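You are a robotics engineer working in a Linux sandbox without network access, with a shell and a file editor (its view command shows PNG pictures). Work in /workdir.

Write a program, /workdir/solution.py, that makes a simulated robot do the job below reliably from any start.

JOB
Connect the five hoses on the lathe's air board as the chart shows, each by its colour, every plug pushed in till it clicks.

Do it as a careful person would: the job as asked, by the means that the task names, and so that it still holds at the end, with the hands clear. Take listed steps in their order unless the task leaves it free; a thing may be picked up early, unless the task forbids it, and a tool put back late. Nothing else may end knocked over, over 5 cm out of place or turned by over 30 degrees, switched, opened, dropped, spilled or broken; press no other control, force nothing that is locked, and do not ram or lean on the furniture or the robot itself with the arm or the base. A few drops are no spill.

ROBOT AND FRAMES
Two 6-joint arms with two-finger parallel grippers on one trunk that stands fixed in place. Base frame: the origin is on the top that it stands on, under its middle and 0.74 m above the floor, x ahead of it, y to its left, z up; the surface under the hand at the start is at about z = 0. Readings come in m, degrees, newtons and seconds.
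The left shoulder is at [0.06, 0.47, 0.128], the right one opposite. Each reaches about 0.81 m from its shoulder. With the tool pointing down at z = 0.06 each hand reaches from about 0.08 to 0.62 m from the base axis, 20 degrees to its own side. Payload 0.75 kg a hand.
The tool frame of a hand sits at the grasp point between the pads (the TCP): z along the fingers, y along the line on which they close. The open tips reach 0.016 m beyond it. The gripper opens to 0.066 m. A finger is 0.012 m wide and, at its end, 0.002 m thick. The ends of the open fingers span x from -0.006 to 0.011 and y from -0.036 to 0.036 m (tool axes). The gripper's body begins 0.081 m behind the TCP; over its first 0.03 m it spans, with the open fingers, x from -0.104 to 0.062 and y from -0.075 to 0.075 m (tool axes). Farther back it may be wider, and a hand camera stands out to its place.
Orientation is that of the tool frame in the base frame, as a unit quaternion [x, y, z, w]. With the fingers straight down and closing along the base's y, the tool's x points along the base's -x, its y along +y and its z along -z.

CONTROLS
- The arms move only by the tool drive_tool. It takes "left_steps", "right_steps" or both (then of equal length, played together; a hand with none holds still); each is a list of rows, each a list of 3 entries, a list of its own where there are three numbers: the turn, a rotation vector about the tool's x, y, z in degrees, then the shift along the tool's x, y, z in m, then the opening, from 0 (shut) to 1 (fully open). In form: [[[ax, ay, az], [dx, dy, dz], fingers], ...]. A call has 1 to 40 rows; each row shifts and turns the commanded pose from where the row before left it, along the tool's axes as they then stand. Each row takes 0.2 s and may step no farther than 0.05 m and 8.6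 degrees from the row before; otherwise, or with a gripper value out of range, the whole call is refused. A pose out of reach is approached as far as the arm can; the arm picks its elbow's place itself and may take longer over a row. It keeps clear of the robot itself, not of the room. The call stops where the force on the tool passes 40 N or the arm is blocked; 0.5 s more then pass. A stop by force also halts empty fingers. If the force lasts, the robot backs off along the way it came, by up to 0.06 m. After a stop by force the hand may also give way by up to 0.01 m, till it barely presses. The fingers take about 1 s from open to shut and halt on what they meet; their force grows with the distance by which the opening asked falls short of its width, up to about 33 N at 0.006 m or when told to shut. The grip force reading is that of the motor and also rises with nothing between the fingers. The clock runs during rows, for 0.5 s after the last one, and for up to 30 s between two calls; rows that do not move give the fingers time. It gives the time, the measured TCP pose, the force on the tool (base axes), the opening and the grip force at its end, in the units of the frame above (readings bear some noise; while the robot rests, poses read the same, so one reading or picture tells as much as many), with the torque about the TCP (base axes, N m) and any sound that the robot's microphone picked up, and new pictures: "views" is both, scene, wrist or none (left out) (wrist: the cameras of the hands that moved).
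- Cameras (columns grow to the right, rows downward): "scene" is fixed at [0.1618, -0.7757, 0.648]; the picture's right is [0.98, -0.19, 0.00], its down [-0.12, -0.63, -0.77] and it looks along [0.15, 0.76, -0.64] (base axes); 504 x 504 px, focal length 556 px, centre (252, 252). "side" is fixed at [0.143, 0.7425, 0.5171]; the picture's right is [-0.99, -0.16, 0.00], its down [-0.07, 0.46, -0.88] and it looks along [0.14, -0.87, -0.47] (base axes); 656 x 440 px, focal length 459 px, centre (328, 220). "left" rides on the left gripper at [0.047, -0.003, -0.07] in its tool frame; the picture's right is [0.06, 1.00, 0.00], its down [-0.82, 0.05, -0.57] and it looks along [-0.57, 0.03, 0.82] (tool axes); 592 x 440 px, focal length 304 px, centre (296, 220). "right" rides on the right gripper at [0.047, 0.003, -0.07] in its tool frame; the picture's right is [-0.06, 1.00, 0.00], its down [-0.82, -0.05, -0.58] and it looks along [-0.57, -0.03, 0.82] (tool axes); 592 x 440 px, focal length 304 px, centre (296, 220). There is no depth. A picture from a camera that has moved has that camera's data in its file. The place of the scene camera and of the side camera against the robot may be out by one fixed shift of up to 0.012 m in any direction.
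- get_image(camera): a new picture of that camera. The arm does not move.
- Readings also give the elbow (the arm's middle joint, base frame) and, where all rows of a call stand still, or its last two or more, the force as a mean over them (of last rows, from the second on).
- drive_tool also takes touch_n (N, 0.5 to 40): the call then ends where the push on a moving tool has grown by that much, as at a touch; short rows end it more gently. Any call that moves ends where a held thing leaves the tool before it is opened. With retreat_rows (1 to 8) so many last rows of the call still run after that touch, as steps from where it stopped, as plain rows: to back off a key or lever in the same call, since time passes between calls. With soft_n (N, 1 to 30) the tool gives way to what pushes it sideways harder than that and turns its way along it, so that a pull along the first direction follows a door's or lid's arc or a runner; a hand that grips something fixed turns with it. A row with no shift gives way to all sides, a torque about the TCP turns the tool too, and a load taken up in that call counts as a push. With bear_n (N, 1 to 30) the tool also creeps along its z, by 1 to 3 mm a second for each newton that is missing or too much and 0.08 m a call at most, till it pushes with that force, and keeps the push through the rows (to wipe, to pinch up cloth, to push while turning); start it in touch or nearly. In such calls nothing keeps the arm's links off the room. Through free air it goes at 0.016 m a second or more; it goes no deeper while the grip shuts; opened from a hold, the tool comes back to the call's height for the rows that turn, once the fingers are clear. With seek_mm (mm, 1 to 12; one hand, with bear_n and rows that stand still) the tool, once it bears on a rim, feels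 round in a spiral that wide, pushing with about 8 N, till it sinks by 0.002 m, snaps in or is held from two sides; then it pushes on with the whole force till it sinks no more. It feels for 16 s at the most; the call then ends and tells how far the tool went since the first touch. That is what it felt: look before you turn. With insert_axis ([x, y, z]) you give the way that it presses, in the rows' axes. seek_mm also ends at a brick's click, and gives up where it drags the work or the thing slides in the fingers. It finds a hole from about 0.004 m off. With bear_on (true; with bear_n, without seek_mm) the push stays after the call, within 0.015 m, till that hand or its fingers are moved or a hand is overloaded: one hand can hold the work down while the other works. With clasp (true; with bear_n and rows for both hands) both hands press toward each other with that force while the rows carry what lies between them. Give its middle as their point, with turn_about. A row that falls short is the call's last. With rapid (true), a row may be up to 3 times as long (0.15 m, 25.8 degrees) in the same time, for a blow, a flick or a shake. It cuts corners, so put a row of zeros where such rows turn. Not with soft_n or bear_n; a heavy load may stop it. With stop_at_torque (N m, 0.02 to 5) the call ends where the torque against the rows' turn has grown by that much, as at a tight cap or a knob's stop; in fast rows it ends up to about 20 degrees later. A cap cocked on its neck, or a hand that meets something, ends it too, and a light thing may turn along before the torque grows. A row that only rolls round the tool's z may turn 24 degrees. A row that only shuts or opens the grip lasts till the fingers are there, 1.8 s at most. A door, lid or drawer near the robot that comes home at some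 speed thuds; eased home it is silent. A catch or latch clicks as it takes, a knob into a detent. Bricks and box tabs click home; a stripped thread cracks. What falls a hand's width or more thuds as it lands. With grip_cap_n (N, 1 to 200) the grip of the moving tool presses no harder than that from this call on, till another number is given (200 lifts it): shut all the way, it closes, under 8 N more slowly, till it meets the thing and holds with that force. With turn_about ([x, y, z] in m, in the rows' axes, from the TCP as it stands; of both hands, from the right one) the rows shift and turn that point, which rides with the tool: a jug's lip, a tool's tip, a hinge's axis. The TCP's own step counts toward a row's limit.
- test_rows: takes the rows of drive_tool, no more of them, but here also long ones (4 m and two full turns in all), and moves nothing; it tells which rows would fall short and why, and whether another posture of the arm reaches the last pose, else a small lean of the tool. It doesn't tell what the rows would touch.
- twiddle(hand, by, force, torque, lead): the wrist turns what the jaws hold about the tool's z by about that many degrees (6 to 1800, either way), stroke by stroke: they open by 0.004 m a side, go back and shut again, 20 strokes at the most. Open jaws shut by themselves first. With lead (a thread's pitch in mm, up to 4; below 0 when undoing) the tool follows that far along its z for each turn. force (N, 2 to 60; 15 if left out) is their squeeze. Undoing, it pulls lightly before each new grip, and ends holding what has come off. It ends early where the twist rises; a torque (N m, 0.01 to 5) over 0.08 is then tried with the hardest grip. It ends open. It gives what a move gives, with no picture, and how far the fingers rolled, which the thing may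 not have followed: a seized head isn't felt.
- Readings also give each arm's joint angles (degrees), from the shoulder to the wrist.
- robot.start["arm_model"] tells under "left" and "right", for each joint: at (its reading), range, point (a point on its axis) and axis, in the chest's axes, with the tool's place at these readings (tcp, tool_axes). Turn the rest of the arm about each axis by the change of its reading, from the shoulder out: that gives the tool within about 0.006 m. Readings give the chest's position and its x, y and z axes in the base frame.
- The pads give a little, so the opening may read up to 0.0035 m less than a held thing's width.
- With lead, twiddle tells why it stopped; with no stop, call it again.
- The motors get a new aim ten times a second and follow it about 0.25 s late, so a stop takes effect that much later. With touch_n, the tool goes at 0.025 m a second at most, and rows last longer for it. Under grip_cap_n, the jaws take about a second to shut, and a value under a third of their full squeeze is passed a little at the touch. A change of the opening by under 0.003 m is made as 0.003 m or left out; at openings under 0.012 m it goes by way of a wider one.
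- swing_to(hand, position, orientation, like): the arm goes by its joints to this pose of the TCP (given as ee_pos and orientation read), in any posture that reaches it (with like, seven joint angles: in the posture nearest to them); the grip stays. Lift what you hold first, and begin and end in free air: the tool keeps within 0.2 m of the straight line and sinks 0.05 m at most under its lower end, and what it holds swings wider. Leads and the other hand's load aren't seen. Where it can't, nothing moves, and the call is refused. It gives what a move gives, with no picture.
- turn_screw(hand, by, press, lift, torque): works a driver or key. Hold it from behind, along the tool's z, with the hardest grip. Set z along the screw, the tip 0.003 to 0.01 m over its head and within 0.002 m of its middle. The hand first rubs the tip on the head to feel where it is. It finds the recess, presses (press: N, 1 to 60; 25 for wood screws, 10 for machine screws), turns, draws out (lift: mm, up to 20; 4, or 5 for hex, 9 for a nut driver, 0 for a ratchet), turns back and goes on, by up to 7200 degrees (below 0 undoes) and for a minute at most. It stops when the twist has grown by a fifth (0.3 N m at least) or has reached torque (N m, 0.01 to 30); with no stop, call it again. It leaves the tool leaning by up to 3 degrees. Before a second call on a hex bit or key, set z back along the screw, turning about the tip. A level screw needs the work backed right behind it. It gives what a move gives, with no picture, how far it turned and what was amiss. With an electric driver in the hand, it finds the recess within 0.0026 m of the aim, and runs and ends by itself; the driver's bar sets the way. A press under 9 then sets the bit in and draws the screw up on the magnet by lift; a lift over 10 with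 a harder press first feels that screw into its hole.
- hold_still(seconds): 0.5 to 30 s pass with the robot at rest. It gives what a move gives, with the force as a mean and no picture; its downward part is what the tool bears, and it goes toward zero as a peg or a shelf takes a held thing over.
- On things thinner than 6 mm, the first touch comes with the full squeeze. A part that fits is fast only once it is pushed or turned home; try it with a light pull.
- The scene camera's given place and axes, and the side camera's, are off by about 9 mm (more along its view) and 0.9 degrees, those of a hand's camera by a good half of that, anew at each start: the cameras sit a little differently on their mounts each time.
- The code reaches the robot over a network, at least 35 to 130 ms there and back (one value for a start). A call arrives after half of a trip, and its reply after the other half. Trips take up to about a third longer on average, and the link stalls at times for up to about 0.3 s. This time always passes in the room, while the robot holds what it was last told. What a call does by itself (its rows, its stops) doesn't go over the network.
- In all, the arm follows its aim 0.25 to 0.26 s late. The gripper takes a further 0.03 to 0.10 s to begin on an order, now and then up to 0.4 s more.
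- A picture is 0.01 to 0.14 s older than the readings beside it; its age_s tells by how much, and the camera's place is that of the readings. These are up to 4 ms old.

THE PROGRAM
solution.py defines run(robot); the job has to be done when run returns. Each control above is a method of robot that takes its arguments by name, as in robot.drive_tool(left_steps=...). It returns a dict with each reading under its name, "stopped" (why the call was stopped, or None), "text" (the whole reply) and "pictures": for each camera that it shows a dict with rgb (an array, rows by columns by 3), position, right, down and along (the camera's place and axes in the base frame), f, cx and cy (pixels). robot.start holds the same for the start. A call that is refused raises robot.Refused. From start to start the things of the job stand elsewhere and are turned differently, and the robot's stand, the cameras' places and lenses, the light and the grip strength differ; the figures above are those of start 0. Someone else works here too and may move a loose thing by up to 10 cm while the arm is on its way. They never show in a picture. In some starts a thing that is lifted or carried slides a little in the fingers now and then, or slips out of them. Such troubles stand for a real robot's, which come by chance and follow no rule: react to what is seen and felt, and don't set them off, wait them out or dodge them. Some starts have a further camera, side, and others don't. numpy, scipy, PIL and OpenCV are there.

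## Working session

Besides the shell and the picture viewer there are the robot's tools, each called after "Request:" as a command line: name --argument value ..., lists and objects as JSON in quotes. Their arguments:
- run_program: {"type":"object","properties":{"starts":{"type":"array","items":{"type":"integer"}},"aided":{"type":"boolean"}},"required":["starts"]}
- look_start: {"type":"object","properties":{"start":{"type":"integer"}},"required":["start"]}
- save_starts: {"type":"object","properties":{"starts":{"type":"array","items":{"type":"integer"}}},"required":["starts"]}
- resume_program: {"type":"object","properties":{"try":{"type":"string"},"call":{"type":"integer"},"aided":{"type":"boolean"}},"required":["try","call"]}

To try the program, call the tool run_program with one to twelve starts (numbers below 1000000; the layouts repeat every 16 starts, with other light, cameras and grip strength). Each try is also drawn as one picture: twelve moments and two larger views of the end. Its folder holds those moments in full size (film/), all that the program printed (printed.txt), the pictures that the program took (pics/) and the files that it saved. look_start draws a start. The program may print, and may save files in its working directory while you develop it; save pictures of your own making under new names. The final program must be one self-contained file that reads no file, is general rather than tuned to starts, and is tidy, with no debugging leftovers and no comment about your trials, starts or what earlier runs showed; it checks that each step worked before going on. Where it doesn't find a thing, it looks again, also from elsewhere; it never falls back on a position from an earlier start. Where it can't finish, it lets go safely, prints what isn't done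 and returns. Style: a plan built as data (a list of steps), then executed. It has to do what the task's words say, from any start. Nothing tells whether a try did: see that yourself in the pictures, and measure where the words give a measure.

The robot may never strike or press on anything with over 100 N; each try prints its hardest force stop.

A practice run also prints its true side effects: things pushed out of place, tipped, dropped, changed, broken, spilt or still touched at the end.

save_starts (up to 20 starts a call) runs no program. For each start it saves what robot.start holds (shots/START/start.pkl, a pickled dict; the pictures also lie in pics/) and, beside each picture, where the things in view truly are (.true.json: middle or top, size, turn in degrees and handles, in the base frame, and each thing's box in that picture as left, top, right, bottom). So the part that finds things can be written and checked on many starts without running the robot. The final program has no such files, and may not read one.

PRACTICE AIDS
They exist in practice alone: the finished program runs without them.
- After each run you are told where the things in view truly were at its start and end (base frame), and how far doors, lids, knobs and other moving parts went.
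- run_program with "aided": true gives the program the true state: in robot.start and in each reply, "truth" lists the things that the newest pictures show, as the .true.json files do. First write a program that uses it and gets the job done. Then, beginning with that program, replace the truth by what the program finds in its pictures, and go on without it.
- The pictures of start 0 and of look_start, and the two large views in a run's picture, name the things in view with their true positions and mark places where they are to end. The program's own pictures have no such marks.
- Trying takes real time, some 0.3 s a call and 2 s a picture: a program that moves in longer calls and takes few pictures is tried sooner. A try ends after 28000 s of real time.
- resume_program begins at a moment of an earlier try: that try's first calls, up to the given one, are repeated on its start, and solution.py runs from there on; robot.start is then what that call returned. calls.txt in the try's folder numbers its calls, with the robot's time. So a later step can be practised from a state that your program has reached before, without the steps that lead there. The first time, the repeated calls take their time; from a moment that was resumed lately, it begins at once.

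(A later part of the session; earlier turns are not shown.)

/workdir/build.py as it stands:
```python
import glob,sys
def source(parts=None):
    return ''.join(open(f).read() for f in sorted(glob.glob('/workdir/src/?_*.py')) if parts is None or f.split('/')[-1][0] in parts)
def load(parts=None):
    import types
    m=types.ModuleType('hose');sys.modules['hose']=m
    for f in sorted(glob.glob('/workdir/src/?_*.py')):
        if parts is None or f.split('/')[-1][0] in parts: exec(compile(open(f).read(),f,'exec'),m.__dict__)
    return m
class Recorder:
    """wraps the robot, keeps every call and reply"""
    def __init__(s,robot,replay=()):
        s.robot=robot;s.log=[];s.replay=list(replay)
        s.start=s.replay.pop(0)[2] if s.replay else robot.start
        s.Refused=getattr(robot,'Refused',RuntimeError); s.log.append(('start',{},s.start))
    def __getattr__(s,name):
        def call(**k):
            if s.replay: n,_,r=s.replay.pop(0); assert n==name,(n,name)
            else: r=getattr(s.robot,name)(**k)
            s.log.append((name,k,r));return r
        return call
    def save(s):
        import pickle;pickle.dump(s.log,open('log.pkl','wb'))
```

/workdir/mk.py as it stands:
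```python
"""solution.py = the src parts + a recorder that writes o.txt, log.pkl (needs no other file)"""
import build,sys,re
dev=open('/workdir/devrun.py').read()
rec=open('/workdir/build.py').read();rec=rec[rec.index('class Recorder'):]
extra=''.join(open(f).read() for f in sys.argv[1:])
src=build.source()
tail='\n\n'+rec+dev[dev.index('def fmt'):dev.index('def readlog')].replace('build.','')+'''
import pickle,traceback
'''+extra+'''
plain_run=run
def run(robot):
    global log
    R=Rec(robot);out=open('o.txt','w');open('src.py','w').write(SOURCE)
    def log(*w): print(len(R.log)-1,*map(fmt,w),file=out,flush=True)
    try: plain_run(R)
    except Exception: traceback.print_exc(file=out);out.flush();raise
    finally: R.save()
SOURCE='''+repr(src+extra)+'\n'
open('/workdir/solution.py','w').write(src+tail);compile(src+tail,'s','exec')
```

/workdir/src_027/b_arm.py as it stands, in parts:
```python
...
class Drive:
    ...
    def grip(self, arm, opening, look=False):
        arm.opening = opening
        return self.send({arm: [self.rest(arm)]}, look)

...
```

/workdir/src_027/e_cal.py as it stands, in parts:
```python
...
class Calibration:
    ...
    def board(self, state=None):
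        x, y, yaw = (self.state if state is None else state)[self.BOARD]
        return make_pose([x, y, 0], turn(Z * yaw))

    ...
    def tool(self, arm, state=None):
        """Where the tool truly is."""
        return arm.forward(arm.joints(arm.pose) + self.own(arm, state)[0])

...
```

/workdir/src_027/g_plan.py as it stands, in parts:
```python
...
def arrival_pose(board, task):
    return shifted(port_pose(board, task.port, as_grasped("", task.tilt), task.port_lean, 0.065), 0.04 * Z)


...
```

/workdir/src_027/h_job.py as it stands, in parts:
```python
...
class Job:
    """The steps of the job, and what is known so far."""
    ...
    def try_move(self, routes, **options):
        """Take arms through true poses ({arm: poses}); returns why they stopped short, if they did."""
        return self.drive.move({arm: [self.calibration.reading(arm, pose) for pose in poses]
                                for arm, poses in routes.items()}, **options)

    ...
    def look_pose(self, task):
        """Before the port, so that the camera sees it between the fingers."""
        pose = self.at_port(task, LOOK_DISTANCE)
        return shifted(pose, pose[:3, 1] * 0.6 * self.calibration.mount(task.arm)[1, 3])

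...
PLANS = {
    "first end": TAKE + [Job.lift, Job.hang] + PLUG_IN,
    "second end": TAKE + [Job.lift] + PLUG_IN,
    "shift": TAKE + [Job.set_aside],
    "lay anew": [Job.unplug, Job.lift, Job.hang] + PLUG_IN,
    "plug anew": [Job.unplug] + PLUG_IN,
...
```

Request:
run_program --starts '[96,98,101,105,109,110,111]' --aided false

```text
start 96: the program ran to its end; ended at 646 s after 435 calls; force stops 0; side effects: none; picture: runs/028_start96/film.png
truly, at the start (base frame, m): blue hose middle [0.181, 0.119, 0.004]; blue hose plug middle [0.181, 0.29, 0.007], turned -127.0 degrees; blue hose plug middle [0.181, -0.052, 0.007], turned -114.0 degrees; yellow hose middle [0.293, 0.143, 0.004]; yellow hose plug middle [0.313, 0.312, 0.007], turned -128.0 degrees; yellow hose plug middle [0.273, -0.027, 0.007], turned -132.0 degrees; white hose middle [0.345, -0.07, 0.004]; white hose plug middle [0.306, 0.096, 0.007], turned -110.0 degrees; white hose plug middle [0.385, -0.237, 0.007], turned -108.0 degrees; red hose middle [0.179, -0.213, 0.004]; red hose plug middle [0.139, -0.047, 0.007], turned -115.0 degrees; red hose plug middle [0.219, -0.379, 0.007], turned -105.0 degrees; green hose middle [0.263, -0.239, 0.004]; green hose plug middle [0.233, -0.07, 0.007], turned -114.0 degrees; green hose plug middle [0.293, -0.407, 0.007], turned -112.0 degrees; hose chart middle [0.644, -0.06, 0.193], turned -90.0 degrees
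truly, at the end (base frame, m): blue hose middle [0.333, 0.155, 0.041]; blue hose plug middle [0.419, 0.075, 0.046], turned 91.0 degrees; blue hose plug middle [0.419, 0.23, 0.046], turned 88.0 degrees; yellow hose middle [0.331, 0.087, 0.036]; yellow hose plug middle [0.419, 0.15, 0.046], turned -90.0 degrees; yellow hose plug middle [0.419, 0.025, 0.046], turned -90.0 degrees; white hose middle [0.328, -0.058, 0.037]; white hose plug middle [0.42, -0.025, 0.046], turned -89.0 degrees; white hose plug middle [0.419, -0.095, 0.046], turned -88.0 degrees; red hose middle [0.333, -0.209, 0.036]; red hose plug middle [0.42, -0.28, 0.046], turned 95.0 degrees; red hose plug middle [0.42, -0.145, 0.046], turned -41.0 degrees; green hose middle [0.334, -0.269, 0.039]; green hose plug middle [0.42, -0.35, 0.046], turned 102.0 degrees; green hose plug middle [0.419, -0.195, 0.046], turned -90.0 degrees; black filter knob middle [0.1, 0.71, 0.159], turned -90.0 degrees

start 98: the program ran to its end; ended at 714 s after 467 calls; force stops 0; side effects: none; picture: runs/028_start98/film.png
truly, at the start (base frame, m): blue hose middle [0.063, 0.131, 0.004]; blue hose plug middle [0.045, 0.301, 0.007], turned -121.0 degrees; blue hose plug middle [0.081, -0.039, 0.007], turned -108.0 degrees; yellow hose middle [0.239, 0.151, 0.004]; yellow hose plug middle [0.228, 0.321, 0.007], turned -116.0 degrees; yellow hose plug middle [0.251, -0.02, 0.007], turned -120.0 degrees; white hose middle [0.272, -0.077, 0.004]; white hose plug middle [0.289, 0.093, 0.007], turned -134.0 degrees; white hose plug middle [0.254, -0.247, 0.007], turned -132.0 degrees; red hose middle [0.198, -0.186, 0.004]; red hose plug middle [0.201, -0.016, 0.007], turned -132.0 degrees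; red hose plug middle [0.203, -0.357, 0.007], turned -161.0 degrees; green hose middle [0.204, -0.279, 0.007]; green hose plug middle [0.245, -0.114, 0.008], turned 68.0 degrees; green hose plug middle [0.185, -0.449, 0.007], turned -116.0 degrees; hose chart middle [0.544, -0.06, 0.193], turned -90.0 degrees
truly, at the end (base frame, m): blue hose middle [0.234, 0.156, 0.039]; blue hose plug middle [0.319, 0.23, 0.046], turned -108.0 degrees; blue hose plug middle [0.32, 0.075, 0.046], turned -101.0 degrees; yellow hose middle [0.231, 0.091, 0.035]; yellow hose plug middle [0.319, 0.15, 0.046], turned -118.0 degrees; yellow hose plug middle [0.32, 0.025, 0.046], turned -72.0 degrees; white hose middle [0.228, -0.058, 0.038]; white hose plug middle [0.319, -0.096, 0.046], turned -89.0 degrees; white hose plug middle [0.319, -0.025, 0.046], turned -90.0 degrees; red hose middle [0.232, -0.21, 0.036]; red hose plug middle [0.319, -0.28, 0.046], turned -112.0 degrees; red hose plug middle [0.319, -0.145, 0.046], turned -80.0 degrees; green hose middle [0.234, -0.275, 0.043]; green hose plug middle [0.319, -0.35, 0.046], turned -88.0 degrees; green hose plug middle [0.32, -0.195, 0.046], turned -90.0 degrees; g clamp middle [0.55, 0.4, 0.013], turned -105.0 degrees

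start 101: the program ran to its end; ended at 677 s after 469 calls; force stops 0; side effects: none; picture: runs/028_start101/film.png
truly, at the start (base frame, m): blue hose middle [0.126, 0.055, 0.005]; blue hose plug middle [0.068, 0.216, 0.008], turned 20.0 degrees; blue hose plug middle [0.188, -0.105, 0.008], turned -163.0 degrees; yellow hose middle [0.328, 0.215, 0.004]; yellow hose plug middle [0.373, 0.38, 0.007], turned -135.0 degrees; yellow hose plug middle [0.282, 0.05, 0.007], turned -139.0 degrees; white hose middle [0.375, 0.032, 0.004]; white hose plug middle [0.348, 0.2, 0.007], turned -124.0 degrees; white hose plug middle [0.399, -0.137, 0.007], turned -124.0 degrees; red hose middle [0.167, -0.173, 0.004]; red hose plug middle [0.188, -0.004, 0.007], turned -128.0 degrees; red hose plug middle [0.145, -0.343, 0.007], turned -123.0 degrees; green hose middle [0.313, -0.187, 0.004]; green hose plug middle [0.362, -0.023, 0.007], turned -141.0 degrees; green hose plug middle [0.264, -0.351, 0.007], turned -134.0 degrees; hose chart middle [0.644, -0.06, 0.193], turned -90.0 degrees
truly, at the end (base frame, m): blue hose middle [0.333, 0.15, 0.045]; blue hose plug middle [0.419, 0.075, 0.046], turned 95.0 degrees; blue hose plug middle [0.419, 0.23, 0.046], turned 95.0 degrees; yellow hose middle [0.331, 0.092, 0.035]; yellow hose plug middle [0.42, 0.15, 0.046], turned 114.0 degrees; yellow hose plug middle [0.419, 0.025, 0.046], turned -55.0 degrees; white hose middle [0.329, -0.056, 0.036]; white hose plug middle [0.42, -0.025, 0.046], turned -92.0 degrees; white hose plug middle [0.42, -0.095, 0.046], turned -88.0 degrees; red hose middle [0.332, -0.21, 0.039]; red hose plug middle [0.42, -0.28, 0.046], turned 92.0 degrees; red hose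 plug middle [0.419, -0.145, 0.046], turned 92.0 degrees; green hose middle [0.334, -0.27, 0.035]; green hose plug middle [0.419, -0.195, 0.046], turned 96.0 degrees; green hose plug middle [0.419, -0.35, 0.046], turned 61.0 degrees; black filter knob middle [0.1, 0.71, 0.159], turned -90.0 degrees

start 105: the program ran to its end; ended at 649 s after 439 calls; force stops 0; side effects: none; picture: runs/028_start105/film.png
truly, at the start (base frame, m): blue hose middle [0.22, 0.229, 0.004]; blue hose plug middle [0.267, 0.393, 0.007], turned -143.0 degrees; blue hose plug middle [0.173, 0.064, 0.007], turned -130.0 degrees; yellow hose middle [0.306, 0.183, 0.004]; yellow hose plug middle [0.367, 0.343, 0.007], turned -143.0 degrees; yellow hose plug middle [0.244, 0.024, 0.007], turned -142.0 degrees; white hose middle [0.312, -0.072, 0.005]; white hose plug middle [0.354, 0.093, 0.008], turned -4.0 degrees; white hose plug middle [0.278, -0.24, 0.008], turned 160.0 degrees; red hose middle [0.19, -0.271, 0.004]; red hose plug middle [0.195, -0.1, 0.007], turned -130.0 degrees; red hose plug middle [0.185, -0.442, 0.007], turned -120.0 degrees; green hose middle [0.248, -0.223, 0.004]; green hose plug middle [0.256, -0.052, 0.007], turned -131.0 degrees; green hose plug middle [0.241, -0.394, 0.007], turned -123.0 degrees; hose chart middle [0.594, -0.06, 0.193], turned -90.0 degrees
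truly, at the end (base frame, m): blue hose middle [0.284, 0.156, 0.038]; blue hose plug middle [0.369, 0.075, 0.046], turned -163.0 degrees; blue hose plug middle [0.37, 0.23, 0.046], turned 80.0 degrees; yellow hose middle [0.282, 0.091, 0.035]; yellow hose plug middle [0.37, 0.025, 0.046], turned -175.0 degrees; yellow hose plug middle [0.37, 0.15, 0.046], turned -59.0 degrees; white hose middle [0.278, -0.062, 0.043]; white hose plug middle [0.37, -0.025, 0.046], turned -90.0 degrees; white hose plug middle [0.369, -0.096, 0.046], turned -90.0 degrees; red hose middle [0.282, -0.21, 0.038]; red hose plug middle [0.37, -0.28, 0.046], turned -148.0 degrees; red hose plug middle [0.37, -0.145, 0.046], turned -89.0 degrees; green hose middle [0.284, -0.27, 0.035]; green hose plug middle [0.369, -0.195, 0.046], turned 124.0 degrees; green hose plug middle [0.369, -0.35, 0.046], turned 29.0 degrees; black filter knob middle [0.05, 0.71, 0.159], turned -90.0 degrees

start 109: the program ran to its end; ended at 684 s after 444 calls; force stops 0; side effects: none; picture: runs/028_start109/film.png
truly, at the start (base frame, m): blue hose middle [0.368, 0.216, 0.007]; blue hose plug middle [0.337, 0.384, 0.008], turned -172.0 degrees; blue hose plug middle [0.397, 0.048, 0.007], turned 12.0 degrees; yellow hose middle [0.231, 0.126, 0.004]; yellow hose plug middle [0.289, 0.287, 0.007], turned -141.0 degrees; yellow hose plug middle [0.173, -0.035, 0.007], turned -145.0 degrees; white hose middle [0.362, 0.019, 0.004]; white hose plug middle [0.385, 0.188, 0.007], turned -123.0 degrees; white hose plug middle [0.341, -0.151, 0.007], turned -125.0 degrees; red hose middle [0.23, -0.209, 0.004]; red hose plug middle [0.253, -0.039, 0.007], turned -137.0 degrees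; red hose plug middle [0.207, -0.378, 0.007], turned -127.0 degrees; green hose middle [0.396, -0.225, 0.004]; green hose plug middle [0.39, -0.054, 0.007], turned -122.0 degrees; green hose plug middle [0.403, -0.396, 0.007], turned -119.0 degrees; hose chart middle [0.637, -0.053, 0.193], turned -90.0 degrees
truly, at the end (base frame, m): blue hose middle [0.334, 0.149, 0.039]; blue hose plug middle [0.42, 0.23, 0.046], turned -13.0 degrees; blue hose plug middle [0.419, 0.075, 0.046], turned 135.0 degrees; yellow hose middle [0.331, 0.093, 0.04]; yellow hose plug middle [0.42, 0.025, 0.046], turned 91.0 degrees; yellow hose plug middle [0.42, 0.15, 0.046], turned 77.0 degrees; white hose middle [0.328, -0.057, 0.035]; white hose plug middle [0.419, -0.025, 0.046], turned 180.0 degrees; white hose plug middle [0.419, -0.095, 0.046], turned -51.0 degrees; red hose middle [0.332, -0.209, 0.036]; red hose plug middle [0.42, -0.145, 0.046], turned 85.0 degrees; red hose plug middle [0.419, -0.28, 0.046], turned -24.0 degrees; green hose middle [0.334, -0.269, 0.039]; green hose plug middle [0.42, -0.195, 0.046], turned 88.0 degrees; green hose plug middle [0.419, -0.35, 0.046], turned 79.0 degrees; red terminal cap middle [0.375, -0.761, 0.009], turned -90.0 degrees

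start 110: the program ran to its end; ended at 703 s after 471 calls; force stops 0; side effects: none; picture: runs/028_start110/film.png
truly, at the start (base frame, m): blue hose middle [0.127, 0.06, 0.004]; blue hose plug middle [0.069, 0.221, 0.007], turned -107.0 degrees; blue hose plug middle [0.184, -0.101, 0.007], turned -95.0 degrees; yellow hose middle [0.397, 0.142, 0.005]; yellow hose plug middle [0.407, 0.312, 0.007], turned 174.0 degrees; yellow hose plug middle [0.396, -0.03, 0.007], turned 2.0 degrees; white hose middle [0.376, -0.039, 0.004]; white hose plug middle [0.364, 0.131, 0.007], turned -125.0 degrees; white hose plug middle [0.391, -0.209, 0.007], turned -74.0 degrees; red hose middle [0.243, -0.274, 0.004]; red hose plug middle [0.242, -0.103, 0.007], turned -129.0 degrees; red hose plug middle [0.244, -0.445, 0.007], turned -119.0 degrees; green hose middle [0.374, -0.279, 0.01]; green hose plug middle [0.42, -0.115, 0.008], turned -14.0 degrees; green hose plug middle [0.335, -0.446, 0.007], turned 166.0 degrees; hose chart middle [0.644, -0.06, 0.193], turned -90.0 degrees
truly, at the end (base frame, m): blue hose middle [0.334, 0.156, 0.039]; blue hose plug middle [0.42, 0.075, 0.046], turned -99.0 degrees; blue hose plug middle [0.42, 0.23, 0.046], turned -52.0 degrees; yellow hose middle [0.331, 0.091, 0.035]; yellow hose plug middle [0.419, 0.15, 0.046], turned -107.0 degrees; yellow hose plug middle [0.419, 0.025, 0.046], turned -83.0 degrees; white hose middle [0.329, -0.057, 0.036]; white hose plug middle [0.419, -0.095, 0.046], turned -93.0 degrees; white hose plug middle [0.42, -0.025, 0.046], turned -80.0 degrees; red hose middle [0.332, -0.21, 0.04]; red hose plug middle [0.419, -0.28, 0.046], turned -153.0 degrees; red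 hose plug middle [0.419, -0.145, 0.046], turned -105.0 degrees; green hose middle [0.334, -0.272, 0.037]; green hose plug middle [0.419, -0.195, 0.046], turned -90.0 degrees; green hose plug middle [0.419, -0.35, 0.046], turned -90.0 degrees; black filter knob middle [0.1, 0.71, 0.159], turned -90.0 degrees

start 111: the program ran to its end; ended at 670 s after 439 calls; force stops 0; side effects: none; picture: runs/028_start111/film.png
truly, at the start (base frame, m): blue hose middle [0.155, 0.07, 0.004]; blue hose plug middle [0.175, 0.24, 0.007], turned -134.0 degrees; blue hose plug middle [0.134, -0.1, 0.007], turned -121.0 degrees; yellow hose middle [0.204, 0.122, 0.004]; yellow hose plug middle [0.214, 0.293, 0.007], turned -124.0 degrees; yellow hose plug middle [0.195, -0.049, 0.007], turned -128.0 degrees; white hose middle [0.36, 0.003, 0.004]; white hose plug middle [0.335, 0.172, 0.007], turned -128.0 degrees; white hose plug middle [0.387, -0.166, 0.007], turned -120.0 degrees; red hose middle [0.359, -0.155, 0.006]; red hose plug middle [0.393, 0.012, 0.008], turned 72.0 degrees; red hose plug middle [0.343, -0.325, 0.007], turned -99.0 degrees; green hose middle [0.307, -0.241, 0.004]; green hose plug middle [0.289, -0.071, 0.007], turned -116.0 degrees; green hose plug middle [0.325, -0.411, 0.007], turned -114.0 degrees; hose chart middle [0.644, -0.06, 0.193], turned -90.0 degrees
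truly, at the end (base frame, m): blue hose middle [0.334, 0.156, 0.035]; blue hose plug middle [0.419, 0.075, 0.046], turned 106.0 degrees; blue hose plug middle [0.419, 0.23, 0.046], turned 73.0 degrees; yellow hose middle [0.331, 0.091, 0.038]; yellow hose plug middle [0.419, 0.025, 0.046], turned 93.0 degrees; yellow hose plug middle [0.42, 0.15, 0.046], turned 87.0 degrees; white hose middle [0.329, -0.057, 0.036]; white hose plug middle [0.419, -0.095, 0.046], turned -90.0 degrees; white hose plug middle [0.42, -0.025, 0.046], turned -81.0 degrees; red hose middle [0.332, -0.209, 0.035]; red hose plug middle [0.419, -0.145, 0.046], turned 134.0 degrees; red hose plug middle [0.419, -0.28, 0.046], turned 82.0 degrees; green hose middle [0.334, -0.269, 0.038]; green hose plug middle [0.42, -0.195, 0.046], turned 147.0 degrees; green hose plug middle [0.419, -0.35, 0.046], turned 76.0 degrees; black filter knob middle [0.1, 0.71, 0.159], turned -90.0 degrees
```

```bash
cd /workdir && cat rep.py && python3 rep.py 028; grep -h -E "SETBACK|STOP|rim|rejected" runs/028_*/o.txt runs/027_*/o.txt runs/025_*/o.txt | cut -c1-150 | head -70; grep -c . runs/028_*/printed.txt
```

```text
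"""summary of runs: python3 rep.py 015"""
import sys,glob,re,os,numpy as np
def vec(l,k=0): return np.array(list(map(float,re.findall(r'\(([^)]*)\)',l)[k].split())))
for d in sorted(x for a in sys.argv[1:] for x in glob.glob(f'/workdir/runs/{a}*')):
    if not os.path.exists(d+'/o.txt'): continue
    T=[l for l in open(d+'/o.txt').read().split('\n') if len(l.split())>1];o=[];ver=False;n=0
    for l,nx in zip(T,T[1:]+['0 end']):
        w=l.split()
        if w[1]=='task': ver=False;o.append(f'|{w[0]}:'+'*'*('shift' in l)+'U'*('(0.0 0.0 0.0)' in l)+f'{w[2][0]}{w[3]}'+(f'/{float(w[8]):.0f}' if float(w[8]) else '')+' ')
        elif w[1]=='rim': o.append('w')
        elif w[1]=='STOP': o.append('S')
        elif w[1]=='feed': n=float(w[2])
        elif w[1]=='fed': o.append('%.0f'%n+('C' if 'True' in l else 'x'))
        elif w[1]=='rejected': o.append('r')
        elif w[1]=='shoulder': o.append(' sh')
        elif w[1]=='regrip': o.append(' rg')
        elif w[1]=='urge':
            n+=1
            if nx.split()[1]!='urge': o.append(f"{n}{'C' if 'True' in l else 'x'}{'STOP' if 'STOP' in l else ''}");n=0
        elif w[1]=='depth': o.append(' %.1f'%(float(w[3])*1000)+'?'*(float(w[4])<.42))
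        elif w[1]=='SETBACK': o.append(' !'+' '.join(w[2:])[:75]+' ')
        elif w[1]=='verify': o.append((f'|{w[0]}:V' if not ver else ''));ver=True
        elif w[1] in('left',): o.append('|'+l[:70]+' ')
        elif not w[0].isdigit(): o.append('\n'+l)
    print(d.split('/')[-1],''.join(o))
028_start101 |9:rP/28 20C 12.8|52:rVALVE 18C 12.4|92:rOPEN 17C 10.7|133:rB 17C 11.8|173:lTEST 18C 13.5|215:lGAUGE www26C 11.5|297:rCLOSE 18C 13.6|340:rA 21C 13.5|379:lOUT 17C 11.2|420:lSUPPLY 26C 11.8|458:V 11.3 13.2 11.5 12.0 12.7 13.6 11.6 13.7 11.0|469 left [] 
028_start105 |9:rP 21C 11.4|53:rVALVE 22C 11.9|95:rOPEN 19C 11.4|138:rB 20C 11.6|179:lTEST 23C 13.8|225:lGAUGE 21C 13.1|265:lOUT 21C 12.8|308:lSUPPLY 19C 11.5|348:rCLOSE 20C 13.5|391:rA 17C 13.1|427:V 12.7 13.5 11.5 13.1 11.9 11.5 11.6 13.6 11.5|439 left [] 
028_start109 |9:rP 24C 11.2|54:rVALVE 20C 11.0|93:rCLOSE 18C 10.7|134:rA 17C 13.0|174:lOUT 22C 12.2|218:lSUPPLY 19C 11.6|258:lTEST 19C 13.2|301:lGAUGE 21C 13.1|343:*rOPEN/20 |355:rOPEN 18C 10.8|395:rB 20C 12.9|432:V 11.7 12.9 11.5 13.1 11.2 11.3 12.9 10.8 10.9|444 left [] 
028_start110 |9:rOPEN 19C 10.5|51:rB/20 19C 11.4|89:rP/-10 20C 12.1|132:rVALVE 34C 12.2|175:*lTEST |187:lTEST w21C 13.5|246:lGAUGE 28C 12.9|288:rCLOSE 17C 11.2|329:rA 26C 14.0|370:lOUT w17C 11.6|424:lSUPPLY 19C 12.3|460:V 11.4 10.7 12.7 12.0 11.9 12.8 11.8 11.2 10.5|471 left [] 
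028_start111 |9:rCLOSE 25C 13.5|54:rA 18C 13.3|95:rP/-10 22C 12.5|138:rVALVE 21C 12.0|180:lOUT 18C 11.6|222:lSUPPLY 18C 11.3|265:lTEST 20C 13.4|309:lGAUGE 19C 12.5|347:rOPEN 15C 11.8|389:rB 19C 12.7|427:V 11.6 13.3 11.2 12.7 12.2 11.8 13.5 13.1 11.6|439 left [] 
028_start96 |9:rP/20 23C 11.8|55:rVALVE 18C 11.8|95:lTEST 21C 11.0|138:lGAUGE 25C 12.6|180:lOUT 18C 11.5|222:lSUPPLY 19C 11.7|261:rCLOSE 21C 13.8|303:rA 23C 13.0|345:rOPEN 15C 11.7|386:rB 18C 11.7|423:V 11.5 10.3 11.7 11.4 11.9 11.7 12.9 13.9 11.7|435 left [] 
028_start98 |9:rCLOSE 17C 13.0|50:rA 15C 11.5|90:rP/-28 37x 8.8 sh19C 11.5|164:rVALVE 34C 11.8|209:lTEST 20C 11.3|250:lGAUGE 22C 13.3|290:lOUT/-10 17C 11.3|333:lSUPPLY 25C 12.1|374:rOPEN 25C 11.5|418:rB 22C 12.5|455:V 11.3 11.1 12.1 13.1 11.6 11.2 13.2 13.2 11.3|467 left [] 
235 rim -0.0005 (-0.5 -0.0 0.5)
249 rim -0.0008 (-0.8 1.3 0.3)
263 rim -0.0006 (-0.6 -1.3 0.2)
211 rim -0.0018 (-1.8 0.0 1.1)
391 rim -0.0026 (-2.6 0.0 1.4)
261 rejected right OPEN (185.8 -419.9 6.2) 35.00 -10.00
262 rejected right OPEN (185.8 -419.9 6.2) 35.00 -20.00
345 rejected right OPEN (185.8 -419.3 6.6) 35.00 -10.00
346 rejected right OPEN (185.8 -419.3 6.6) 35.00 -20.00
347 rejected right OPEN (185.8 -419.3 6.6) 28.00 -20.00
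348 rejected right OPEN (185.8 -419.3 6.6) 28.00 -10.00
349 rejected right OPEN (185.8 -419.3 6.6) 20.00 -20.00
240 rim -0.0010 (-1.0 -0.0 0.7)
255 rim -0.0008 (-0.8 1.3 0.3)
runs/028_start101/printed.txt:0
runs/028_start105/printed.txt:0
runs/028_start109/printed.txt:0
runs/028_start110/printed.txt:0
runs/028_start111/printed.txt:0
runs/028_start96/printed.txt:0
runs/028_start98/printed.txt:0
```

```bash
cd /workdir && grep -H -E " hover " runs/02[5678]_*/o.txt | awk '$3>0.008' | cut -c1-140; echo; grep -H -E " close " runs/02[5678]_*/o.txt | wc -l; grep -H SETBACK runs/0{1[5-9],2[0-4]}_*/o.txt | cut -c6-130 | grep -v "does not go home" | head -60; cat st2.py; cat x9.py
```

```text
183
015_start0/o.txt:9 SETBACK the yellow plug is no longer where it was seen
015_start1/o.txt:89 SETBACK the white plug is no longer where it was seen
015_start1/o.txt:167 SETBACK the white plug has slipped
015_start1/o.txt:223 SETBACK the white plug has slipped
015_start14/o.txt:80 SETBACK the arm stopped short: left hand out of reach, approached as far as the arm can
015_start14/o.txt:139 SETBACK the arm stopped short: stopped in row 19 (left hand): the force on the tool passed its limit at
015_start14/o.txt:243 SETBACK the red plug does not enter port CLOSE
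015_start2/o.txt:61 SETBACK the white plug has slipped
017_start0/o.txt:42 SETBACK the white plug has slipped
017_start10/o.txt:58 SETBACK the arm stopped short: right hand out of reach, approached as far as the arm can
017_start10/o.txt:186 SETBACK the arm stopped short: right hand out of reach, approached as far as the arm can
017_start14/o.txt:194 SETBACK port OUT is empty
017_start14/o.txt:210 SETBACK port OUT cannot be seen
017_start14/o.txt:229 SETBACK port OUT cannot be seen
017_start14/o.txt:248 SETBACK port OUT cannot be seen
017_start14/o.txt:267 SETBACK port OUT cannot be seen
017_start14/o.txt:286 SETBACK port OUT cannot be seen
017_start14/o.txt:305 SETBACK port OUT cannot be seen
017_start14/o.txt:324 SETBACK port OUT cannot be seen
017_start14/o.txt:343 SETBACK port OUT cannot be seen
017_start14/o.txt:362 SETBACK port OUT cannot be seen
017_start14/o.txt:381 SETBACK port OUT cannot be seen
017_start14/o.txt:400 SETBACK port OUT cannot be seen
017_start14/o.txt:419 SETBACK port OUT cannot be seen
017_start14/o.txt:438 SETBACK port OUT cannot be seen
017_start14/o.txt:457 SETBACK port OUT cannot be seen
017_start2/o.txt:57 SETBACK the fingers did not close on the red sleeve
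017_start2/o.txt:66 SETBACK the fingers did not close on the red sleeve
017_start2/o.txt:75 SETBACK the fingers did not close on the red sleeve
017_start2/o.txt:131 SETBACK the fingers did not close on the white sleeve
017_start2/o.txt:159 SETBACK the arm stopped short: right hand out of reach, approached as far as the arm can
017_start2/o.txt:166 SETBACK the arm stopped short: right hand out of reach, approached as far as the arm can
017_start2/o.txt:204 SETBACK the fingers did not close on the green sleeve
017_start2/o.txt:213 SETBACK the fingers did not close on the green sleeve
017_start2/o.txt:223 SETBACK the fingers did not close on the green sleeve
017_start2/o.txt:241 SETBACK the arm stopped short: stopped in row 6 (right hand): the force on the tool passed its limit at 
017_start2/o.txt:456 SETBACK the arm stopped short: stopped in row 5 (right hand): the force on the tool passed its limit at 
017_start2/o.txt:504 SETBACK the yellow plug is no longer where it was seen
017_start2/o.txt:510 SETBACK the yellow plug is no longer where it was seen
017_start2/o.txt:516 SETBACK the yellow plug is no longer where it was seen
017_start2/o.txt:590 SETBACK the fingers did not close on the green sleeve
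018_start0/o.txt:42 SETBACK the white plug has slipped
020_start2/o.txt:57 SETBACK the fingers did not close on the red sleeve
020_start2/o.txt:66 SETBACK the fingers did not close on the red sleeve
020_start2/o.txt:75 SETBACK the fingers did not close on the red sleeve
020_start2/o.txt:131 SETBACK the fingers did not close on the white sleeve
020_start2/o.txt:156 SETBACK the arm stopped short: right hand out of reach, approached as far as the arm can
020_start2/o.txt:163 SETBACK the arm stopped short: right hand out of reach, approached as far as the arm can
020_start2/o.txt:170 SETBACK the arm stopped short: right hand out of reach, approached as far as the arm can
020_start2/o.txt:206 SETBACK the fingers did not close on the green sleeve
020_start2/o.txt:215 SETBACK the fingers did not close on the green sleeve
020_start2/o.txt:224 SETBACK the fingers did not close on the green sleeve
020_start2/o.txt:242 SETBACK the arm stopped short: stopped in row 4 (right hand): the force on the tool passed its limit at 
020_start2/o.txt:508 SETBACK the arm stopped short: stopped in row 6 (right hand): the force on the tool passed its limit at 
020_start2/o.txt:631 SETBACK the green plug has slipped
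020_start2/o.txt:687 SETBACK the arm stopped short: stopped in row 6 (right hand): the force on the tool passed its limit at 
021_start2/o.txt:57 SETBACK the fingers did not close on the red sleeve
021_start2/o.txt:66 SETBACK the fingers did not close on the red sleeve
021_start2/o.txt:75 SETBACK the fingers did not close on the red sleeve
021_start2/o.txt:131 SETBACK the fingers did not close on the white sleeve
import sys,glob,re,numpy as np
def vec(l,k=0): return np.array(list(map(float,re.findall(r'\(([^)]*)\)',l)[k].split())))
f=lambda v:','.join('%.1f'%x for x in v)
for d in sorted(x for a in sys.argv[1:] for x in glob.glob(f'/workdir/runs/{a}*')):
    o='';U=[]
    for l in open(d+'/o.txt').read().split('\n'):
        w=l.split()
        if len(w)<2: continue
        if w[1]=='task': o+=f'\n{w[0]} {w[2][0]}{w[3]}'
        elif w[1]=='mode': o+=' M'+w[2]
        elif w[1]=='shoulder': o+=' SH'+w[2][1:]
        elif w[1]=='regrip': o+=' RG'
        elif w[1]=='STOP': o+=' STOP'
        elif w[1]=='depth' : o+=' d%.1f'%(float(w[3])*1000)
        elif w[1]=='verify': o+=' V' if ' V' not in o.split('\n')[-1] else ''
        elif w[1]=='feed': U.append((float(w[2]),vec(l),vec(l,1)))
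        elif w[1]=='rim': o+=f' RIM({f(U[-1][2])})';U=[]
        elif w[1]=='fed':
            at=lambda F:next((u[2] for u in U if u[0]>F),U[-1][2]);m=max(U,key=lambda u:np.linalg.norm(u[1]))
            o+=' [%.1f %s] F%.0f/%.0f,%.0f,%.0f'%(at(7)[0],f(at(14)),max(u[0] for u in U),*m[1])+('C' if 'True' in l else 'x(%s)'%f(vec(l,1)));U=[]
    print(d[14:],o)
_n=[0];_enter=Job.enter;_sleeve=Job.press_sleeve;_shoulder=Job.press_shoulder;_first=[0]
def enter(s,task):
    global FIRM
    FIRM=11;_enter(s,task);FIRM=36;_first[0]=1
def sleeve(s,task,depth):
    if not _first[0]: return _sleeve(s,task,depth)
    _first[0]=0;_n[0]+=1;k=_n[0]%3
    if k==1: return _sleeve(s,task,depth)
    SHOULDER[:]=[13,.004] if k==2 else [20,0.0]
    _shoulder(s,task,depth)
Job.enter=enter;Job.press_sleeve=sleeve
```

```bash
cd /workdir && python3 st2.py 028 | cut -c1-200 | head -90
```

```text
028_start101 
9 rP [3.9 7.5,-0.6,-0.1] F22/-28,-5,-1C d12.8
52 rVALVE [5.5 6.6,0.2,-0.1] F21/-29,-13,0C d12.4
92 rOPEN [5.0 6.9,-0.7,0.7] F18/-28,-2,-1C d10.7
133 rB [6.7 7.8,0.2,0.2] F19/-23,-13,0C d11.8
173 lTEST [2.1 6.4,0.3,1.0] F21/-28,6,-1C d13.5
215 lGAUGE RIM(-1.0,-0.8,-1.2) RIM(-0.7,0.4,5.2) RIM(-0.3,0.8,1.3) [2.3 6.2,1.3,0.1] F26/-30,8,-3C d11.5
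297 rCLOSE [5.6 6.8,0.1,1.0] F20/-27,-2,1C d13.6
340 rA [3.6 7.0,-0.2,0.5] F21/-28,-7,-1C d13.5
379 lOUT [6.0 7.8,-0.1,0.3] F17/-26,6,0C d11.2
420 lSUPPLY [2.7 6.4,0.3,1.2] F26/-29,2,-1C d11.8 V d11.3 d13.2 d11.5 d12.0 d12.7 d13.6 d11.6 d13.7 d11.0
028_start105 
9 rP [3.4 7.0,-0.2,0.6] F21/-25,-5,0C d11.4
53 rVALVE [3.5 7.6,-0.4,0.6] F22/-26,-4,-0C d11.9
95 rOPEN [2.6 6.5,-0.0,0.6] F19/-25,-3,-2C d11.4
138 rB [4.4 6.2,0.5,0.2] F20/-27,-4,0C d11.6
179 lTEST [5.8 9.2,0.3,0.0] F23/-28,2,-1C d13.8
225 lGAUGE [3.5 7.9,-0.2,0.1] F21/-28,12,-2C d13.1
265 lOUT [4.5 8.1,0.0,-0.1] F21/-26,5,2C d12.8
308 lSUPPLY [3.5 8.1,0.0,-0.1] F19/-21,5,-1C d11.5
348 rCLOSE [-0.6 7.1,0.1,0.7] F20/-27,-3,-0C d13.5
391 rA [6.0 7.6,0.1,0.8] F20/-24,-5,1C d13.1 V d12.7 d13.5 d11.5 d13.1 d11.9 d11.5 d11.6 d13.6 d11.5
028_start109 
9 rP [1.4 5.2,0.2,1.2] F24/-31,-4,-1C d11.2
54 rVALVE [3.0 7.4,0.4,0.8] F20/-28,-13,-3C d11.0
93 rCLOSE [4.8 7.2,0.1,0.7] F18/-26,-4,2C d10.7
134 rA [3.2 7.4,1.0,0.9] F17/-25,-6,1C d13.0
174 lOUT [3.2 7.3,-0.1,0.5] F22/-30,2,-0C d12.2
218 lSUPPLY [4.1 8.2,0.0,-0.0] F19/-26,8,0C d11.6
258 lTEST [3.9 7.3,-0.3,-0.1] F21/-26,4,-0C d13.2
301 lGAUGE [4.4 7.8,0.1,-0.6] F23/-32,9,-0C d13.1
343 rOPEN
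355 rOPEN [-0.6 6.5,0.4,0.6] F18/-27,-4,0C d10.8
395 rB [4.7 6.8,0.6,0.7] F22/-26,-1,2C d12.9 V d11.7 d12.9 d11.5 d13.1 d11.2 d11.3 d12.9 d10.8 d10.9
028_start110 
9 rOPEN [-2.2 6.0,-0.5,1.0] F19/-29,-1,-1C d10.5
51 rB [4.5 5.5,0.1,1.2] F20/-26,-6,1C d11.4
89 rP [3.8 7.2,0.1,0.8] F21/-30,-8,-1C d12.1
132 rVALVE [2.5 6.3,-0.2,1.4] F34/-30,-1,-1C d12.2
175 lTEST
187 lTEST RIM(-2.3,-0.7,-0.9) [3.6 7.2,-0.5,0.6] F21/-29,3,-1C d13.5
246 lGAUGE [2.1 6.2,-0.9,0.7] F28/-29,5,-3C d12.9
288 rCLOSE [-0.6 7.3,0.2,0.4] F17/-27,-8,3C d11.2
329 rA [2.9 6.8,-0.3,0.4] F26/-26,-1,-1C d14.0
370 lOUT RIM(-3.1,-0.8,-0.4) [6.0 7.7,-0.9,0.0] F19/-24,6,2C d11.6
424 lSUPPLY [5.7 6.9,0.1,0.5] F19/-26,8,-1C d12.3 V d11.4 d10.7 d12.7 d12.0 d11.9 d12.8 d11.8 d11.2 d10.5
028_start111 
9 rCLOSE [7.0 8.5,-0.3,-0.1] F25/-32,-2,-1C d13.5
54 rA [5.4 7.1,0.3,0.4] F18/-27,-7,1C d13.3
95 rP [5.2 6.7,0.1,0.1] F22/-28,-1,2C d12.5
138 rVALVE [4.0 7.6,-0.8,0.5] F21/-30,-9,1C d12.0
180 lOUT [3.3 6.9,-0.6,0.2] F18/-28,5,-1C d11.6
222 lSUPPLY [6.7 8.1,-0.6,0.3] F20/-27,9,-1C d11.3
265 lTEST [4.1 7.6,-0.5,0.6] F20/-30,6,-2C d13.4
309 lGAUGE [3.3 7.7,-1.4,0.0] F19/-28,13,-1C d12.5
347 rOPEN [7.6 9.0,-0.1,0.3] F16/-26,-5,3C d11.8
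389 rB [6.7 8.5,0.4,-0.2] F19/-26,-8,0C d12.7 V d11.6 d13.3 d11.2 d12.7 d12.2 d11.8 d13.5 d13.1 d11.6
028_start96 
9 rP [5.7 7.8,-0.2,0.3] F23/-29,-3,0C d11.8
55 rVALVE [3.5 7.7,-0.5,0.4] F19/-28,-7,-1C d11.8
95 lTEST [6.1 7.2,0.5,0.2] F22/-29,5,-0C d11.0
138 lGAUGE [4.2 7.6,-0.1,-0.2] F25/-32,8,-3C d12.6
180 lOUT [3.8 7.1,-0.1,0.4] F19/-25,6,0C d11.5
222 lSUPPLY [3.8 7.3,-0.0,0.4] F19/-24,8,-1C d11.7
261 rCLOSE [2.6 6.6,0.3,1.0] F21/-28,-3,-0C d13.8
303 rA [3.7 7.0,-0.3,0.4] F23/-28,-2,-1C d13.0
345 rOPEN [7.4 9.3,0.0,0.0] F15/-27,-5,2C d11.7
386 rB [6.1 6.9,0.4,0.6] F20/-28,-6,1C d11.7 V d11.5 d10.3 d11.7 d11.4 d11.9 d11.7 d12.9 d13.9 d11.7
028_start98 
9 rCLOSE [-1.0 6.8,0.2,0.9] F17/-24,-4,1C d13.0
50 rA [2.9 7.5,-0.0,0.4] F16/-22,-8,-1C d11.5
90 rP [4.8 8.2,0.0,0.3] F37/-34,-2,1x(12.6,0.1,0.3) d8.8 SH15] [-3.0 2.6,0.5,1.1] F19/-21,-6,-1C d11.5
164 rVALVE [0.9 6.3,-0.3,0.3] F34/-27,2,-2C d11.8
209 lTEST [2.7 6.4,0.0,0.9] F20/-25,2,-0C d11.3
250 lGAUGE [3.2 6.5,-0.3,0.7] F22/-24,6,-1C d13.3
290 lOUT [5.7 5.9,-0.5,0.6] F19/-24,3,3C d11.3
333 lSUPPLY [2.8 6.6,0.1,0.6] F25/-26,5,-3C d12.1
374 rOPEN [4.2 6.1,0.1,0.3] F26/-32,-2,-2C d11.5
418 rB [1.9 6.1,0.6,1.0] F22/-26,-3,3C d12.5 V d11.3 d11.1 d12.1 d13.1 d11.6 d11.2 d13.2 d13.2 d11.3
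```

```bash
cd /workdir && cat > x10.py <<'E'
_rng=[None];_carry=Job.carry;_dropped=set()
def carry(s,task):
    if _rng[0] is None: _rng[0]=np.random.default_rng(int(abs(s.board[1,3])*1e7))
    r=_rng[0];second=task.lay_yaw is None
    if task.port not in _dropped and r.random()<(0.7 if second else 0.3):
        _dropped.add(task.port)
        line=task.arm.line(s.tool(task.arm),arrival_pose(s.board,task),0.03)
        k=r.integers(len(line)+2)
        s.try_move({task.arm:[line[k] if k<len(line) else s.look_pose(task)]},stride=0.03,look=False)
        log('DROP',k,len(line))
        s.drive.grip(task.arm,0.024);s.drive.grip(task.arm,0)
    _carry(s,task)
for _p in PLANS.values(): _p[:]=[carry if f is _carry else f for f in _p]
E
sed -i "s/elif w\[1\]=='rim': o.append('w')/elif w[1]=='rim': o.append('w')\n        elif w[1]=='DROP': o.append(f'DROP{w[2]}\/{w[3]}')/" rep.py && python3 mk.py x10.py
```

```text
(no output)
```

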